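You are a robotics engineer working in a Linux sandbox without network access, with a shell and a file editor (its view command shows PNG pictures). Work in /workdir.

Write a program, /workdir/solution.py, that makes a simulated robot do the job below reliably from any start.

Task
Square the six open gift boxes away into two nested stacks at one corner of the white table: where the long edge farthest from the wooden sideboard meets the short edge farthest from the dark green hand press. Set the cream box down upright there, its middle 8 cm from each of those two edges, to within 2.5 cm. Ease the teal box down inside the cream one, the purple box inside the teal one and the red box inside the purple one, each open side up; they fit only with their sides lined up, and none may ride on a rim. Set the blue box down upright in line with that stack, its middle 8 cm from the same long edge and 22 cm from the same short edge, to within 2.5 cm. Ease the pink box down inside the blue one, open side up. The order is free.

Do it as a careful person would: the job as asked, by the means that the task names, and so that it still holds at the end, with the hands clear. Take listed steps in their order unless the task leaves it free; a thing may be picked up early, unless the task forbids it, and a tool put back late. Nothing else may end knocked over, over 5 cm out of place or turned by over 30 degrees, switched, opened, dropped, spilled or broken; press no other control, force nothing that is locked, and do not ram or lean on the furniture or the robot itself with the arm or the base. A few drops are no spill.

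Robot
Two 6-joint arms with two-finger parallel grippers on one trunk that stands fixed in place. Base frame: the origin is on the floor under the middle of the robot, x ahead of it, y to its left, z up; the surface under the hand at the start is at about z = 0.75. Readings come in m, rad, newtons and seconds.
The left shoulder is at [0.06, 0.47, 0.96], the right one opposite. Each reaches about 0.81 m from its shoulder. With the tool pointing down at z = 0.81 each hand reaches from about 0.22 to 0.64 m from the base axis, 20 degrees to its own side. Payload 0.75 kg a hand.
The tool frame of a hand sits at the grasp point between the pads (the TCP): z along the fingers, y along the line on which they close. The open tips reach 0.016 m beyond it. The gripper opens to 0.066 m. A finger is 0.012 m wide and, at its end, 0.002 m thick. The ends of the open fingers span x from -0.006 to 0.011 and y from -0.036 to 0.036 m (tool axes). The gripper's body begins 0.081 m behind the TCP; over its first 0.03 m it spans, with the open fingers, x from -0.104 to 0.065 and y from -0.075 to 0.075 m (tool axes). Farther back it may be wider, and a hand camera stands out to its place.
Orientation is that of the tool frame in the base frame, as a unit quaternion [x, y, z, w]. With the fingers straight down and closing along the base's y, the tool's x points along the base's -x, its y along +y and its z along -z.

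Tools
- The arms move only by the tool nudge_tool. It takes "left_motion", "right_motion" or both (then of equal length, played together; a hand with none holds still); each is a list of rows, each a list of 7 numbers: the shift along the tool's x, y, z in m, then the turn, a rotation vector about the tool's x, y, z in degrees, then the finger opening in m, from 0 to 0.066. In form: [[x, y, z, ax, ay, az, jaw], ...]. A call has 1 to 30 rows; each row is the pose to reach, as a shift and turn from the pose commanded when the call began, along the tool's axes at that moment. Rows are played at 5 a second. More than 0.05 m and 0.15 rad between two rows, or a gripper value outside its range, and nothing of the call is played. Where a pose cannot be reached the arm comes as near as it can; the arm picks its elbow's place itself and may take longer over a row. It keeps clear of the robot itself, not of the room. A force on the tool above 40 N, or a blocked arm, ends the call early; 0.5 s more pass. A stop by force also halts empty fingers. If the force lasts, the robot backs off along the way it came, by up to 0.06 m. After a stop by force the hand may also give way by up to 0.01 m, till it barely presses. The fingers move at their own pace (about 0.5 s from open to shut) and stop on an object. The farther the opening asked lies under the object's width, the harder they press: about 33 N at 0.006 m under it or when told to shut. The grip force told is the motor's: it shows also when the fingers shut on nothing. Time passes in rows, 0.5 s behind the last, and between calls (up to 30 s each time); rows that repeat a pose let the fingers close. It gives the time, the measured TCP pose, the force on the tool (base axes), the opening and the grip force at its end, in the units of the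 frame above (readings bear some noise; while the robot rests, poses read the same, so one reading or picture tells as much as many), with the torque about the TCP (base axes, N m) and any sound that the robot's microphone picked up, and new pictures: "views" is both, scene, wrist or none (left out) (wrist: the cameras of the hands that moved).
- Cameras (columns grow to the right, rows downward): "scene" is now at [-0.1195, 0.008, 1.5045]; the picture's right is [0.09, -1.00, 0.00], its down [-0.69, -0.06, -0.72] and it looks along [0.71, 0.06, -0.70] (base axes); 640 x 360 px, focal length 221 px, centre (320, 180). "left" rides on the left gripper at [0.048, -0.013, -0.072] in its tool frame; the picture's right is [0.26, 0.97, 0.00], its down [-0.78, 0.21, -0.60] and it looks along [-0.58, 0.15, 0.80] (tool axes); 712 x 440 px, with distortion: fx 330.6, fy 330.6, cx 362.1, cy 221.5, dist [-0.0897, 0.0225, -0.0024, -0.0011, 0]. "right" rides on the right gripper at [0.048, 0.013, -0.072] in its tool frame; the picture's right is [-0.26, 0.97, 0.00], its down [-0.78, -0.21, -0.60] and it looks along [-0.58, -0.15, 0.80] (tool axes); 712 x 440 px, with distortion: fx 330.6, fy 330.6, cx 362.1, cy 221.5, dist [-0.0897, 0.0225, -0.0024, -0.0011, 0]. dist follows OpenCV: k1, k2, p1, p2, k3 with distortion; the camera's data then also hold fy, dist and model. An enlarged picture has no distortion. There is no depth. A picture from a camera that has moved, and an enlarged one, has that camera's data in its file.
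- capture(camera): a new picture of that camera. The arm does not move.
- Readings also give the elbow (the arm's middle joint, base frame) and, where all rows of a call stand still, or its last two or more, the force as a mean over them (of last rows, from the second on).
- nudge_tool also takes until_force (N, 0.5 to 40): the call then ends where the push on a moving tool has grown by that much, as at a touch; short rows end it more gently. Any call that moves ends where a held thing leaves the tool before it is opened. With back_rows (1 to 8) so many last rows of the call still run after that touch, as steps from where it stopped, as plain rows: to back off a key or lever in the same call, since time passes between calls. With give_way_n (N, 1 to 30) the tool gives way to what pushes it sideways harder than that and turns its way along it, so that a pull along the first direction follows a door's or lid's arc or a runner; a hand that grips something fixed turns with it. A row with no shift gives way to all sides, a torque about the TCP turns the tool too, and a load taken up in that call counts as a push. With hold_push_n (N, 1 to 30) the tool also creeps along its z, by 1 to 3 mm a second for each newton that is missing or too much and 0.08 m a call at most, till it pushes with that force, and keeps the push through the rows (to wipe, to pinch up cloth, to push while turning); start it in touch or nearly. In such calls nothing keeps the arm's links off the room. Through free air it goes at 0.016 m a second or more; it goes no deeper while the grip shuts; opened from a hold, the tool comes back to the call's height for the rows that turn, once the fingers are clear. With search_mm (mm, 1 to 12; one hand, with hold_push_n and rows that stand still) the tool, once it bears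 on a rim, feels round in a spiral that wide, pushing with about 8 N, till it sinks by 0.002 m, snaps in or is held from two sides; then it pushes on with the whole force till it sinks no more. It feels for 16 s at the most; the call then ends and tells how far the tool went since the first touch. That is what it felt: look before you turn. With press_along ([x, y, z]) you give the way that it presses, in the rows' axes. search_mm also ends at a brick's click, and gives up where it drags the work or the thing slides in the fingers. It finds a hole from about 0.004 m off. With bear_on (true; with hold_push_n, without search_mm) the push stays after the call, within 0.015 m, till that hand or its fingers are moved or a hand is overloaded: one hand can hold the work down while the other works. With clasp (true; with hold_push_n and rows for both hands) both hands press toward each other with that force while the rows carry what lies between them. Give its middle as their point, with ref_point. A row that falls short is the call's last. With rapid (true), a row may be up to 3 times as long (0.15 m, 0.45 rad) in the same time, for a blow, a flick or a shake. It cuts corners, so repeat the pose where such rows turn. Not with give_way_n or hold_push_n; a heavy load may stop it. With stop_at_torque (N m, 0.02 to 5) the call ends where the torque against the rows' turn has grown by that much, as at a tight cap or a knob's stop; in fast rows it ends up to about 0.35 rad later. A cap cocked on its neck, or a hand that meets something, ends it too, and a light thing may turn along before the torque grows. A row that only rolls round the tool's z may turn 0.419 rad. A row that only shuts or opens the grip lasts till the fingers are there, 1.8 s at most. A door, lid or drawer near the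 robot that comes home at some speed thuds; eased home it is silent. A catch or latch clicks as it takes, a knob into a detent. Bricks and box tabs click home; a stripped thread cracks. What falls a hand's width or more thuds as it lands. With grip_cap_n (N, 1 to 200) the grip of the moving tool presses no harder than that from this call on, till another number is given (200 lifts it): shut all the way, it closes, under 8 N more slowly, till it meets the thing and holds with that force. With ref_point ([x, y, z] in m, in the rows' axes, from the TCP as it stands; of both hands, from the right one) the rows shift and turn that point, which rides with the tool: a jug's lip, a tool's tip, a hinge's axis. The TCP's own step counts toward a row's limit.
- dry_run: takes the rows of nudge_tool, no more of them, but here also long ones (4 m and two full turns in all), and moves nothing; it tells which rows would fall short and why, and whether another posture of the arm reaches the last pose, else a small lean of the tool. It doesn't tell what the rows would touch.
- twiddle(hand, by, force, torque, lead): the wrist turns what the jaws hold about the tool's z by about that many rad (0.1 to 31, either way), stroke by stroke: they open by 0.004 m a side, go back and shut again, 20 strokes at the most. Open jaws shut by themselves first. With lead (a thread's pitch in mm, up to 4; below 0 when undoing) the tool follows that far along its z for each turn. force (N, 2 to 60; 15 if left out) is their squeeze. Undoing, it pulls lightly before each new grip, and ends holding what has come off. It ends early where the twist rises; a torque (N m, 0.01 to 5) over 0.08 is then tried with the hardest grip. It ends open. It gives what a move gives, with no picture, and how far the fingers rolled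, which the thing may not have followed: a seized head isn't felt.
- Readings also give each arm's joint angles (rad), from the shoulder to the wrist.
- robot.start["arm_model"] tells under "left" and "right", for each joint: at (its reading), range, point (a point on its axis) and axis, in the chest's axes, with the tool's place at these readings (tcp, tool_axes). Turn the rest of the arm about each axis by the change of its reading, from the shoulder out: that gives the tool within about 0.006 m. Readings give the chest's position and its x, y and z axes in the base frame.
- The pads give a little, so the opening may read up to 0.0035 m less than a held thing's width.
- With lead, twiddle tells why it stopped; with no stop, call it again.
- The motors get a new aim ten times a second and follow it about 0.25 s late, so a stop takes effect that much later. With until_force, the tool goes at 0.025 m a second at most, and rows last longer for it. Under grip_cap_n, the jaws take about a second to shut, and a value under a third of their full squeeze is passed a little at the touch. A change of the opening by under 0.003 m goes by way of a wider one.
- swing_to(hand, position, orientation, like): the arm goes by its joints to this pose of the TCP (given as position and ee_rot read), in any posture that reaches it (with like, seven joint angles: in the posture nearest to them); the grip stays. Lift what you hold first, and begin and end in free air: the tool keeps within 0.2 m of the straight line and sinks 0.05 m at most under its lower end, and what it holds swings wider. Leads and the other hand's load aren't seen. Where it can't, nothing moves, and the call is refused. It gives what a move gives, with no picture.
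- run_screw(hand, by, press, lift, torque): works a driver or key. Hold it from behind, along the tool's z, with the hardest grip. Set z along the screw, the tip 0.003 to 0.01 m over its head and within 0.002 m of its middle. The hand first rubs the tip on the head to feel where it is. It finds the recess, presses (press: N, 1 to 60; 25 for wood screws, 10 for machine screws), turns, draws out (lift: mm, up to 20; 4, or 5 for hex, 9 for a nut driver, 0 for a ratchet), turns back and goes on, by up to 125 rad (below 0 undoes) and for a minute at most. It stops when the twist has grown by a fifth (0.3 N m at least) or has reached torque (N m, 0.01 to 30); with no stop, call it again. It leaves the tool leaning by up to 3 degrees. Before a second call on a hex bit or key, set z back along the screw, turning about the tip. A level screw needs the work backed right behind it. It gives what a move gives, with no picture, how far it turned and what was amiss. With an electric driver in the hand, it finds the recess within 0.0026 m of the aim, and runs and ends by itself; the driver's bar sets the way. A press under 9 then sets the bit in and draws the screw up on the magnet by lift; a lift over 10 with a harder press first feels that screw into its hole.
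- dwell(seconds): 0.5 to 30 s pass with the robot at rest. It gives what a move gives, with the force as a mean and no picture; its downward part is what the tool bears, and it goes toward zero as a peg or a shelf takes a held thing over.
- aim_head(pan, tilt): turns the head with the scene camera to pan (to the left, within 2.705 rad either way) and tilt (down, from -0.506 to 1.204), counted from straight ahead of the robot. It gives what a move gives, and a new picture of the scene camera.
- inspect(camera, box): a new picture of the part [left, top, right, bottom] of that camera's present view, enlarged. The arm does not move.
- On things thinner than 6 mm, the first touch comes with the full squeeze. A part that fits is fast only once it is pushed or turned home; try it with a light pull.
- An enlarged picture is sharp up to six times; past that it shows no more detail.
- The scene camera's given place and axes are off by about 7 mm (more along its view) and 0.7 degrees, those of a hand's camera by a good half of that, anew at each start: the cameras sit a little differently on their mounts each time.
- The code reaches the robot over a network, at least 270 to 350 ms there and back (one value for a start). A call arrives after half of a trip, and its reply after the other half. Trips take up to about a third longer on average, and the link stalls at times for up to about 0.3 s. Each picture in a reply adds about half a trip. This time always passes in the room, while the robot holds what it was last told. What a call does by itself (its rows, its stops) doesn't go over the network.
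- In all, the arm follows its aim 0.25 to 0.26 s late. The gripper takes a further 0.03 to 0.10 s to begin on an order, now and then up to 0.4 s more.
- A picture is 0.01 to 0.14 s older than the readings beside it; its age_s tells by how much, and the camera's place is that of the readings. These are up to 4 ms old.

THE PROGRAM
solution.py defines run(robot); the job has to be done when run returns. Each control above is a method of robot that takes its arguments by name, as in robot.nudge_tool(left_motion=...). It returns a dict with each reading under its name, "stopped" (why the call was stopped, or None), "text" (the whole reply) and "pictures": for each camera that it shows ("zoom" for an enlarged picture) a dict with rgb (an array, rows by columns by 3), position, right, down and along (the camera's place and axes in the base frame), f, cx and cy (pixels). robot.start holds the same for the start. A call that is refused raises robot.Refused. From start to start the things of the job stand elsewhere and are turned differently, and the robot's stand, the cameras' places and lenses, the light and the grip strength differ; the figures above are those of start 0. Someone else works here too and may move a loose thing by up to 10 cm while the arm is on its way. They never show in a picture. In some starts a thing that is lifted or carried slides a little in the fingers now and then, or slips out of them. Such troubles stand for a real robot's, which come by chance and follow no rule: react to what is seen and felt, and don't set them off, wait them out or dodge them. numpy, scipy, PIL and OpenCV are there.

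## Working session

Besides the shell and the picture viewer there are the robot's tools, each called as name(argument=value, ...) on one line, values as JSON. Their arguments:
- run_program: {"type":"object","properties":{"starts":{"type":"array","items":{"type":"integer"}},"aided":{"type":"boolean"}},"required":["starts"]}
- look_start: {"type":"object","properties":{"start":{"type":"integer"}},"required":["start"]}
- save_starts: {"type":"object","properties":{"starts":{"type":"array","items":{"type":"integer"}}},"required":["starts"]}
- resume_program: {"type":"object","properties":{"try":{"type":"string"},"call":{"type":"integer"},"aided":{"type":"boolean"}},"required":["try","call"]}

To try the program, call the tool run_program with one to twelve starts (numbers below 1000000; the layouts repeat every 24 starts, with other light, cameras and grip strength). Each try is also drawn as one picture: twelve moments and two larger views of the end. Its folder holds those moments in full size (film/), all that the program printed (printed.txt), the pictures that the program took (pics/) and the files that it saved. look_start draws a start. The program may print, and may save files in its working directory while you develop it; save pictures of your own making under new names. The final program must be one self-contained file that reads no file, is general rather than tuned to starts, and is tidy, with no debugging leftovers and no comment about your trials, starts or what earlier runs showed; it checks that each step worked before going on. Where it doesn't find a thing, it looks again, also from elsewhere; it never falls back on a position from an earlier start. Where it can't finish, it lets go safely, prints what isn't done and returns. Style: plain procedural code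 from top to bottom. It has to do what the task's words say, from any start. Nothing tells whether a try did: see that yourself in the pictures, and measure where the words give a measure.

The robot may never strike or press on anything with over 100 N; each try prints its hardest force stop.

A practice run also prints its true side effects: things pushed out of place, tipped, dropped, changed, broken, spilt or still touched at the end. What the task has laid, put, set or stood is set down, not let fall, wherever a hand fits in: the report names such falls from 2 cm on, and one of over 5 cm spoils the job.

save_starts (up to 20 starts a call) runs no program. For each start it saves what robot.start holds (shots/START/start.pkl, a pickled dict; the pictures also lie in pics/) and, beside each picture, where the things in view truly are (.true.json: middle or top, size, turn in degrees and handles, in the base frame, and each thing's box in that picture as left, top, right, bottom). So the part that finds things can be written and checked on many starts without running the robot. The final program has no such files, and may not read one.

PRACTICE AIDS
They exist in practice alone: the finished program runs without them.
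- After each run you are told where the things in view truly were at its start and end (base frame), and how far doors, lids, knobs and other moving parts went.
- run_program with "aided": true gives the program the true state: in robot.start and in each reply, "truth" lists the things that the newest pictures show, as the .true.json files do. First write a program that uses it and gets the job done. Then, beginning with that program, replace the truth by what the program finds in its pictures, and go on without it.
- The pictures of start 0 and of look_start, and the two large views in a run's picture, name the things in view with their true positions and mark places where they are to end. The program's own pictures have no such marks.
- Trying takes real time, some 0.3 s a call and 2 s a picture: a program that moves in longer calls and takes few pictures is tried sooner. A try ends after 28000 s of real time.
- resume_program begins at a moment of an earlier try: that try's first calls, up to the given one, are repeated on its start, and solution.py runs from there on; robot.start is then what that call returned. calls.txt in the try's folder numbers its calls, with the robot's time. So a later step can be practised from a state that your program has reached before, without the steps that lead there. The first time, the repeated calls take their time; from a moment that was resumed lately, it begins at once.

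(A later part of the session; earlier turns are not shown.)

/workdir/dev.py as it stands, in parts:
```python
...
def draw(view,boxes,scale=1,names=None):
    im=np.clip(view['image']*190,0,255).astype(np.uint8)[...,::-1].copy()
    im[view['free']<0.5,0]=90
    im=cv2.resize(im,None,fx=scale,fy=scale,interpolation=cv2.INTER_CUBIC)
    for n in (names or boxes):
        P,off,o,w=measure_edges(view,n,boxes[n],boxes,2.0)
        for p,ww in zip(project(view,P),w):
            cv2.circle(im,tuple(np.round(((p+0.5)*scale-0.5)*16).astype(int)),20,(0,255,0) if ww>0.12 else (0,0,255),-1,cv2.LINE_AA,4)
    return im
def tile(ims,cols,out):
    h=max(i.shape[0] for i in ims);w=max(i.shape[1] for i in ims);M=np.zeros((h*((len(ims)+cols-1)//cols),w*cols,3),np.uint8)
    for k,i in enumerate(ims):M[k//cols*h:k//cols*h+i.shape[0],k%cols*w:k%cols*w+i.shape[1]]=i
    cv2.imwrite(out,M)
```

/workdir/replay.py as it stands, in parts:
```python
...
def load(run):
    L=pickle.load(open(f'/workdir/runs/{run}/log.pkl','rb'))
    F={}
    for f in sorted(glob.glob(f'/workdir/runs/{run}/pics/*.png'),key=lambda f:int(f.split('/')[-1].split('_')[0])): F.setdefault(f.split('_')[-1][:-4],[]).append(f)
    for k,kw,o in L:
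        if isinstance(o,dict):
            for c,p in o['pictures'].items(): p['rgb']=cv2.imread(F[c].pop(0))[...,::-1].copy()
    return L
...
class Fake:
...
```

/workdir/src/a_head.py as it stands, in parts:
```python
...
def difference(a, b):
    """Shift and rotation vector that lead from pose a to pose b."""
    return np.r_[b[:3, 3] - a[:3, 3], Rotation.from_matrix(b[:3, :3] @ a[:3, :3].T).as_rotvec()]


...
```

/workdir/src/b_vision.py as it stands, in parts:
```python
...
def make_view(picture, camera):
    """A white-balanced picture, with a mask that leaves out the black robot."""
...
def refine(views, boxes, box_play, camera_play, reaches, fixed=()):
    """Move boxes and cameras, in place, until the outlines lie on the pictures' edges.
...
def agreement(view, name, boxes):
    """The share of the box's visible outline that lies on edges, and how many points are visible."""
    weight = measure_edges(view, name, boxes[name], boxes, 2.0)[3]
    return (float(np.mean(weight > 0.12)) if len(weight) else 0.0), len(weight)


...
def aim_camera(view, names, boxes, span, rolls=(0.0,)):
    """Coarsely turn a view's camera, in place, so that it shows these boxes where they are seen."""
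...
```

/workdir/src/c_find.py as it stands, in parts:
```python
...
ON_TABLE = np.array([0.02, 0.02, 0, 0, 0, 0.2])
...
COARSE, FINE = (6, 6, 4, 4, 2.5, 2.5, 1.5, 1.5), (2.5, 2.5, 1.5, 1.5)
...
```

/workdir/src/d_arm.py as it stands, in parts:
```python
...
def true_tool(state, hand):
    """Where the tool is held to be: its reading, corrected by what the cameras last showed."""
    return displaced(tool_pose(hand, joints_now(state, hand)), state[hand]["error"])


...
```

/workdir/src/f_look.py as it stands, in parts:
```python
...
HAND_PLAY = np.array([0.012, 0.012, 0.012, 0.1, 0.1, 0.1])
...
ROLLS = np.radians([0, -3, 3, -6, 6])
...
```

```bash
cd /workdir && for s in 2 3 9 10; do echo == $s; grep -E 'SHIFT|SETBACK|missing|STOP|REFUSED|Error' runs/012_start$s/printed.txt | cut -c1-130; done; tail -n 32 runs/012_start9/printed.txt | cut -c1-230
```

```text
== 2
#8 SHIFT cream -> [401.2 241.4] left cost 0.0 lean 0 q [ 1.   0.7  1.5  0.   1.  -0.4] [ 0.7  0.4  2.  -0.   0.7 -0.9] mount [3.5 
#31 SHIFT teal -> cream left cost 0.3 lean 8 q [ 0.5  0.8  1.3 -0.1  1.   0.6] [ 0.7  0.5  1.8 -0.1  0.8  0.8] mount [3.5 0.2 1.3]
#64 SHIFT purple -> teal left cost 3.1 lean 24 q [ 0.7  0.8  1.2 -0.3  0.7 -2.5] [ 0.6  0.3  2.2 -0.7  0.4 -1.9] mount [3.5 0.2 1.
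#121 SHIFT red -> [392.1 -18.6] right cost 3.0 lean 8 q [ 0.8  0.5  1.8  0.2  0.8 -1.5] [ 1.   0.8  1.3  0.1  1.  -0.7] mount [-2.
#145 SHIFT red -> purple left cost 2.8 lean 16 q [0.9 0.9 1.1 0.2 0.9 2.4] [0.5 0.4 2.  0.4 0.7 1.7] mount [3.5 0.2 1.3] {-1: 5, 1
#192 SHIFT blue -> [401.6 101.4] left cost 3.1 lean 24 q [ 0.3  0.9  1.1 -0.1  0.7  0.2] [ 0.9  0.5  1.8 -0.6  0.6  1.3] mount [3.
SETBACK the blue box is not where it was
#201 SHIFT blue -> [401.6 101.4] left cost 0.0 lean 0 q [ 0.5  0.7  1.3 -0.   1.1 -1.3] [ 0.9  0.6  1.5 -0.   1.  -0.7] mount [3.6
#226 SHIFT pink -> [392.1 -18.6] right cost 5.4 lean 24 q [ 0.6  0.8  1.2 -0.1  0.7  0.2] [ 1.   0.7  1.5 -0.5  0.8  1.4] mount [-
#250 SHIFT pink -> blue left cost 2.7 lean 16 q [0.9 0.9 1.1 0.2 0.9 2.4] [0.7 0.6 1.6 0.3 0.7 2.1] mount [3.6 0.3 1.1] {-1: 7, 1:
== 3
#8 SHIFT cream -> [350. 148.] left cost 0.1 lean 0 q [ 1.1  0.8  1.3  0.   1.1 -1. ] [ 0.9  0.5  1.9 -0.   0.8 -0.6] mount [ 5.2  
#31 SHIFT teal -> cream left cost 0.0 lean 0 q [ 0.7  0.7  1.4 -0.   1.  -0.9] [ 0.9  0.4  1.9 -0.   0.8 -0.6] mount [ 5.2  0.4 -3
#64 SHIFT purple -> teal left cost 3.8 lean 24 q [ 0.9  0.9  1.1 -0.4  0.9 -2.1] [ 0.9  0.3  2.1 -0.7  0.6 -1.6] mount [ 5.2  0.3 
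#100 SHIFT red -> [ 340. -112.] right cost 9.1 lean 0 q [ 0.8  0.7  1.5 -0.   1.   1. ] [1.  0.7 1.5 0.  1.  1. ] mount [2.2 4.2 4
#124 SHIFT red -> [490. 158.] left cost 3.5 lean 24 q [ 1.1  0.9  1.1  0.3  0.8 -0.6] [ 0.5  0.6  1.7  0.6  0.7 -1.5] mount [ 5.2 
#148 SHIFT red -> purple left cost 0.1 lean 0 q [ 0.6  0.8  1.2 -0.   1.1  2.2] [ 0.8  0.5  1.7 -0.   0.9  2.4] mount [ 5.2  0.3 -
#185 SHIFT blue -> [350.   8.] left cost 6.3 lean 32 q [ 0.6  1.   1.   0.5  0.8 -0.9] [ 0.9  0.6  1.8  0.8  0.4 -1.3] mount [ 5.2
#209 SHIFT pink -> blue right cost 1.7 lean 12 q [ 0.7  0.8  1.3 -0.1  0.9  0.4] [ 1.1  0.9  1.1 -0.2  1.1  1.2] mount [2.2 4.3 4.
SETBACK the pink box is not where it was
#217 SHIFT pink -> blue right cost 1.7 lean 12 q [ 0.7  0.8  1.3 -0.1  0.9  0.4] [ 1.1  0.9  1.1 -0.2  1.1  1.2] mount [2.2 4.3 4.
SETBACK the pink box is not where it was
#225 SHIFT pink -> blue right cost 1.7 lean 12 q [ 0.7  0.8  1.3 -0.1  0.9  0.4] [ 1.1  0.9  1.1 -0.2  1.1  1.2] mount [2.2 4.3 4.
== 9
#8 SHIFT cream -> [354.5 240.3] left cost 0.0 lean 0 q [ 1.   0.5  1.8  0.   0.8 -0.8] [ 0.8  0.3  2.2 -0.   0.7 -0.8] mount [-3.9
#31 SHIFT teal -> cream left cost 0.0 lean 0 q [ 0.5  0.6  1.7 -0.   0.9 -1. ] [ 0.8  0.3  2.1  0.   0.7 -0.8] mount [-3.9 -2.7  5
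#64 SHIFT purple -> teal left cost 2.1 lean 16 q [ 0.7  0.8  1.2 -0.2  0.9 -2.6] [ 0.7  0.2  2.3 -0.4  0.5 -2.2] mount [-3.9 -2.7 
#97 SHIFT red -> purple left cost 4.7 lean 20 q [ 1.1  0.9  1.   0.   0.8 -0. ] [ 0.5  0.3  2.1  0.6  0.6 -1.6] mount [-3.8 -2.7  
SETBACK the red box is not where it was
#105 SHIFT red -> purple left cost 4.7 lean 20 q [ 1.1  0.9  1.   0.   0.8 -0. ] [ 0.5  0.3  2.1  0.6  0.6 -1.6] mount [-3.9 -2.7 
SETBACK the red box is not where it was
#113 SHIFT red -> purple left cost 4.7 lean 20 q [ 1.1  0.9  1.   0.   0.8 -0. ] [ 0.5  0.3  2.1  0.6  0.6 -1.6] mount [-3.9 -2.7 
SETBACK the red box is not where it was
#121 SHIFT red -> purple left cost 4.7 lean 20 q [ 1.1  0.9  1.   0.   0.8 -0. ] [ 0.5  0.3  2.1  0.6  0.6 -1.6] mount [-3.9 -2.7 
SETBACK the red box is not where it was
#129 SHIFT red -> purple left cost 4.7 lean 20 q [ 1.1  0.9  1.   0.   0.8 -0. ] [ 0.5  0.3  2.1  0.6  0.6 -1.6] mount [-3.9 -2.7 
SETBACK the red box is not where it was
#137 SHIFT red -> purple left cost 4.7 lean 20 q [ 1.1  0.9  1.   0.   0.8 -0. ] [ 0.5  0.3  2.1  0.6  0.6 -1.6] mount [-3.9 -2.7 
SETBACK the red box is not where it was
== 10
#8 SHIFT cream -> [368. 238.] left cost 0.2 lean 8 q [ 1.   0.8  1.3  0.1  1.  -0.6] [ 0.7  0.3  2.2  0.2  0.6 -1.1] mount [ 4.2 -
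SETBACK the cream box is not where it was
#15 SHIFT cream -> [368. 238.] left cost 0.2 lean 8 q [ 1.   0.8  1.3  0.1  1.  -0.6] [ 0.7  0.3  2.2  0.2  0.6 -1.1] mount [ 4.2 
#38 SHIFT teal -> cream left cost 0.0 lean 0 q [ 0.5  0.6  1.6 -0.   1.  -1. ] [ 0.7  0.3  2.1  0.   0.7 -0.8] mount [ 4.2  0.  -1
#78 SHIFT purple -> teal left cost 1.5 lean 0 q [ 0.7  0.8  1.1 -0.   1.2 -1.5] [ 0.7  0.3  2.1 -0.   0.8 -0.8] mount [ 4.2  0.  -
#111 SHIFT red -> [358. -22.] right cost 1.7 lean 0 q [ 0.9  0.5  1.8 -0.   0.8 -0.2] [ 1.   0.8  1.3  0.   1.1 -0.5] mount [1.1 3
#135 SHIFT red -> purple left cost 1.6 lean 12 q [1.  0.9 1.2 0.1 1.  2.5] [0.6 0.4 2.1 0.3 0.6 1.9] mount [ 4.2 -0.  -1.1] {-1: 5
#170 SHIFT blue -> [368.  98.] left cost 1.4 lean 16 q [ 0.3  0.9  1.1  0.3  1.1 -1.5] [ 0.9  0.5  1.8  0.3  0.6 -0.9] mount [ 4.2
#194 SHIFT pink -> [358. -22.] right cost 1.6 lean 0 q [ 0.7  0.8  1.3  0.   1.1 -1. ] [ 1.   0.8  1.3  0.   1.1 -0.5] mount [1.1 
#218 SHIFT pink -> blue left cost 1.6 lean 12 q [1.  0.9 1.1 0.1 1.  2.5] [0.8 0.6 1.7 0.2 0.7 2.2] mount [ 4.2 -0.  -1.1] {-1: 7,
      cream [353.5 244.3 750. ] 0.1 tilt 0.0 0.63:142/0.93:88/0.77:115/0.64:139
#113 SHIFT red -> purple left cost 4.7 lean 20 q [ 1.1  0.9  1.   0.   0.8 -0. ] [ 0.5  0.3  2.1  0.6  0.6 -1.6] mount [-3.9 -2.7  5.1] {-1: 5, 1: 2}
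SETBACK the red box is not where it was
#121 survey t=227 corner [275.4 321.1] {'teal': 'cream', 'purple': 'teal'} errL [ -1.6 -11.6  -4.9  -0.    3.4   2.1] errR [-8.5 -1.1 -2.3  0.2 -3.   1.4]
      red [323.4 -89.4 750. ] 24.4 tilt 0.0 0.81:140/0.84:134/0.93:113/0.00:0
      pink [460.5 -66.6 750. ] -19.6 tilt 0.0 0.80:142/0.79:142/0.84:135/0.00:0
      purple [357.5 240.8 757. ] -0.1 tilt 0.0 0.68:98/0.72:109/0.54:94/0.87:92
      teal [355.3 241.8 753.5] -0.0 tilt 0.0 0.68:53/0.75:55/0.76:49/0.67:49
      blue [648.6 260.3 750. ] -43.3 tilt 0.0 0.83:142/0.92:38/0.73:142/0.00:0
      cream [353.6 244.3 750. ] 0.0 tilt 0.0 0.65:142/0.96:94/0.76:115/0.64:140
#121 SHIFT red -> purple left cost 4.7 lean 20 q [ 1.1  0.9  1.   0.   0.8 -0. ] [ 0.5  0.3  2.1  0.6  0.6 -1.6] mount [-3.9 -2.7  5.1] {-1: 6, 1: 2}
SETBACK the red box is not where it was
#129 survey t=247 corner [275.4 321.1] {'teal': 'cream', 'purple': 'teal'} errL [ -1.7 -11.2  -5.2  -0.    3.4   2.2] errR [-8.4 -1.2 -2.3  0.3 -3.   1.5]
      red [323.5 -89.4 750. ] 24.4 tilt 0.0 0.83:140/0.84:134/0.95:113/0.00:0
      pink [460.5 -66.6 750. ] -19.6 tilt 0.0 0.81:142/0.80:142/0.86:135/0.00:0
      purple [357.5 240.8 757. ] -0.1 tilt 0.0 0.70:98/0.71:110/0.55:95/0.88:92
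      teal [355.3 241.8 753.5] -0.0 tilt 0.0 0.68:53/0.75:55/0.76:49/0.67:49
      blue [648.6 260.2 750. ] -43.2 tilt 0.0 0.82:142/0.95:39/0.70:142/0.00:0
      cream [353.6 244.3 750. ] 0.0 tilt 0.0 0.65:142/0.91:94/0.77:115/0.66:140
#129 SHIFT red -> purple left cost 4.7 lean 20 q [ 1.1  0.9  1.   0.   0.8 -0. ] [ 0.5  0.3  2.1  0.6  0.6 -1.6] mount [-3.9 -2.7  5.1] {-1: 7, 1: 2}
SETBACK the red box is not where it was
#137 survey t=266 corner [275.4 321.1] {'teal': 'cream', 'purple': 'teal'} errL [ -1.8 -11.2  -5.2  -0.1   3.4   2.2] errR [-8.4 -1.2 -2.2  0.2 -3.   1.5]
      red [323.4 -89.4 750. ] 24.4 tilt 0.0 0.80:140/0.84:132/0.95:113/0.00:0
      pink [460.6 -66.6 750. ] -19.6 tilt 0.0 0.80:142/0.81:142/0.86:135/0.00:0
      purple [357.5 240.8 757. ] -0.1 tilt 0.0 0.69:98/0.71:108/0.54:94/0.89:92
      teal [355.3 241.8 753.5] 0.0 tilt 0.0 0.70:53/0.75:55/0.76:49/0.69:49
      blue [648.6 260.3 750. ] -43.2 tilt 0.0 0.83:142/0.95:39/0.73:142/0.00:0
      cream [353.6 244.3 750. ] 0.0 tilt 0.0 0.65:142/0.93:89/0.77:115/0.64:140
#137 SHIFT red -> purple left cost 4.7 lean 20 q [ 1.1  0.9  1.   0.   0.8 -0. ] [ 0.5  0.3  2.1  0.6  0.6 -1.6] mount [-3.9 -2.7  5.1] {-1: 8, 1: 2}
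SETBACK the red box is not where it was
                                                                                                                                                                                                                                      
calls 139 pics 97 cpu 31
```

```bash
cd /workdir && cat > t9.py <<'EOF'
"""t9.py RUN CALL... : replay up to just after these calls and draw the last sight/fit."""
import sys,replay,dev,numpy as np,cv2,io,contextlib
G=vars(dev)
def replay_to(run,last,L=None):
    L=L or replay.load(run)
    cap={}
    ob=G['begin']
    def b(robot):
        cap['state']=ob(robot);return cap['state']
    G['begin']=b
    try:
        with contextlib.redirect_stdout(io.StringIO()): G['run'](replay.Fake(L,last))
    except replay.End as e: pass
    G['begin']=ob
    return cap['state'],L
EOF
cat > t10.py <<'EOF'
import sys,replay,dev,numpy as np,cv2,t9
G=vars(dev)
ims=[]
for run,calls in (('012_start9',[98,106]),('012_start3',[210,218]),('012_start10',[9]),('012_start2',[193])):
    L=replay.load(run)
    for c in calls:
        for p in L[c][2]['pictures'].values():
            im=p['rgb'][...,::-1].copy();cv2.putText(im,run+' '+str(c),(5,18),0,0.6,(0,255,255),2);ims.append(im)
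dev.tile(ims,2,'v/a.png')
EOF
python3 t10.py
```

```text
(no output)
```

View /workdir/v/a.png

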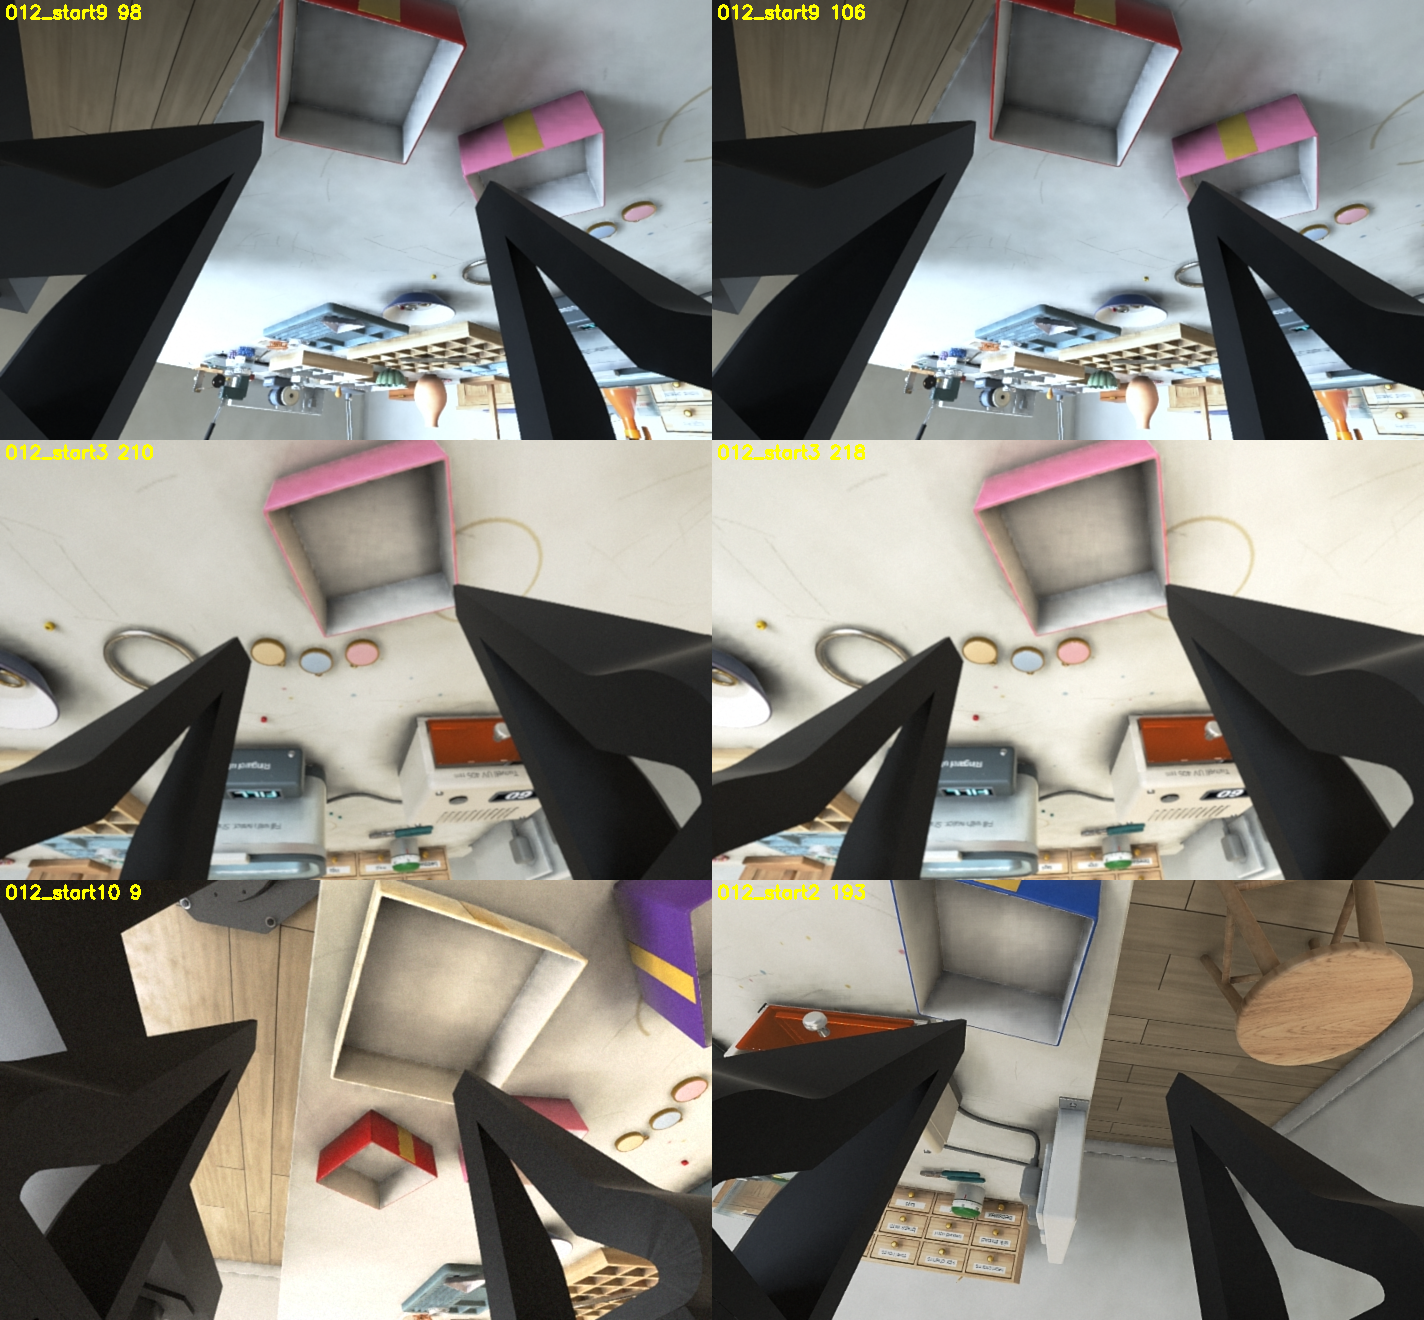

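```bash
cd /workdir && cat > t10.py <<'EOF'
import sys,replay,dev,numpy as np,cv2,t9
from dev import *
G=vars(dev)
ims=[]
os=G['sight'];cap={}
def s(state,hand,picture,name,span):
    cap.update(boxes=dict(state['boxes']),exp=true_tool(state,hand)@state[hand]['mount'],pic=picture,name=name,span=span,err=state[hand]['error'].copy())
    return os(state,hand,picture,name,span)
G['sight']=s
import pickle
C=[]
for run,c in (('012_start9',98),('012_start3',210),('012_start10',9),('012_start2',193)):
    t9.replay_to(run,c);C.append(dict(cap))
pickle.dump(C,open('v/sights.pkl','wb'))
EOF
time python3 t10.py
cat > t11.py <<'EOF'
import pickle
from dev import *
U=np.array([1e3]*3+[57.3]*3)
ims=[]
for c in pickle.load(open('v/sights.pkl','rb')):
    boxes=dict(c['boxes']);name=c['name'];view=make_view(c['pic'],c['exp'])
    ims.append(draw(view,boxes,0.8))
    aim_camera(view,list(boxes),boxes,90,ROLLS)
    ims.append(draw(view,boxes,0.8))
    refine([view], boxes, {name: ON_TABLE / 20}, [HAND_PLAY], (10, 10) + COARSE, fixed=[n for n in boxes if n != name])
    print(name,agreement(view,name,boxes),difference(c['exp'],view['camera'])*U,c['err']*U)
    ims.append(draw(view,boxes,0.8))
tile(ims,3,'v/a.png')
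EOF
sed -i 's/cv2.circle(im,tuple(np.round(((p+0.5)\*scale-0.5)\*16).astype(int))/cv2.circle(im,tuple(np.round(((p+0.5)*scale-0.5)*16).astype(int).tolist())/' dev.py; python3 t11.py
```

```text
red (0.2892561983471074, 121) [-6.5   4.27  6.45 -0.6   2.88 -2.86] [ -1.7  -11.26  -5.55  -0.05   3.48   2.21]
pink (0.2647058823529412, 102) [ 2.27  1.26 -5.8  -1.66 -1.9   0.05] [-9.89 11.94 10.06  6.61  2.52 -4.96]
cream (0.4144736842105263, 152) [-1.58  2.55  2.35  1.83 -0.59  0.62] [  8.94 -15.59  -2.29  -0.05   1.27   0.13]
blue (1.0, 104) [-6.72 -1.26  6.19  0.36  1.89 -0.3 ] [-2.34 -7.68 -2.2  -1.27 -3.38 -2.13]
real	1m44.865s
user	1m37.948s
sys	0m4.018s
```

View /workdir/v/a.png

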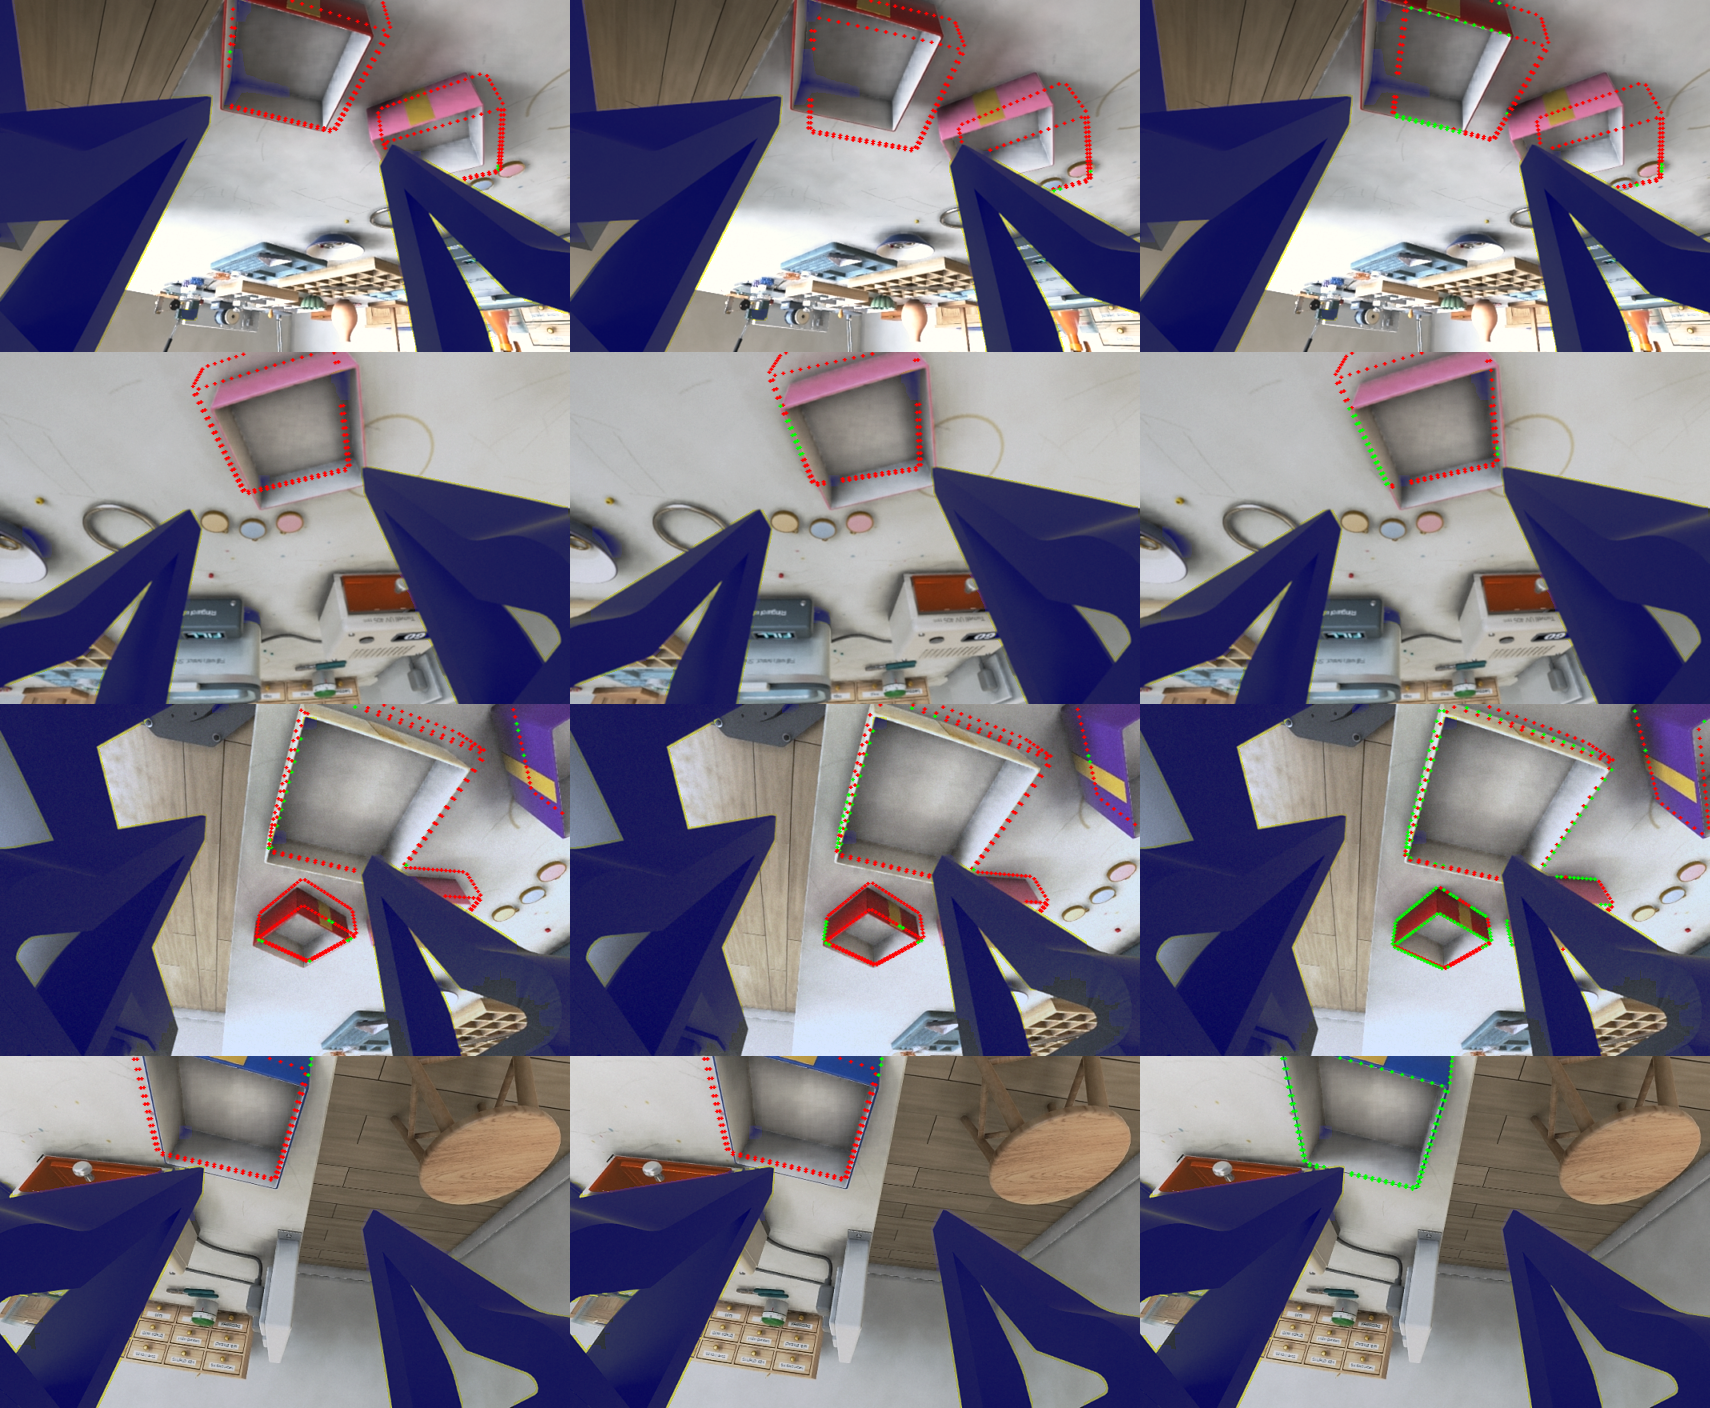

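```bash
cd /workdir && cat > t10.py <<'EOF'
import sys,replay,dev,numpy as np,cv2,t9,pickle
from dev import *
G=vars(dev)
os=G['sight'];C=[]
def s(state,hand,picture,name,span):
    c=dict(boxes=dict(state['boxes']),exp=true_tool(state,hand)@state[hand]['mount'],pic=picture,name=name,span=span,run=run,cam=None)
    C.append(c)
    v=os(state,hand,picture,name,span);c['cam']=v['camera'];c['ag']=agreement(v,name,state['boxes']);return v
G['sight']=s
for run in sys.argv[1:]:
    C.clear();t9.replay_to(run,None)
    pickle.dump(C,open(f'v/sights_{run}.pkl','wb'));print(run,len(C))
EOF
(python3 t10.py 012_start9 012_start3 & python3 t10.py 012_start10 012_start2; wait)
```

```text
012_start9 18
012_start3 36
012_start10 34
012_start2 35
```

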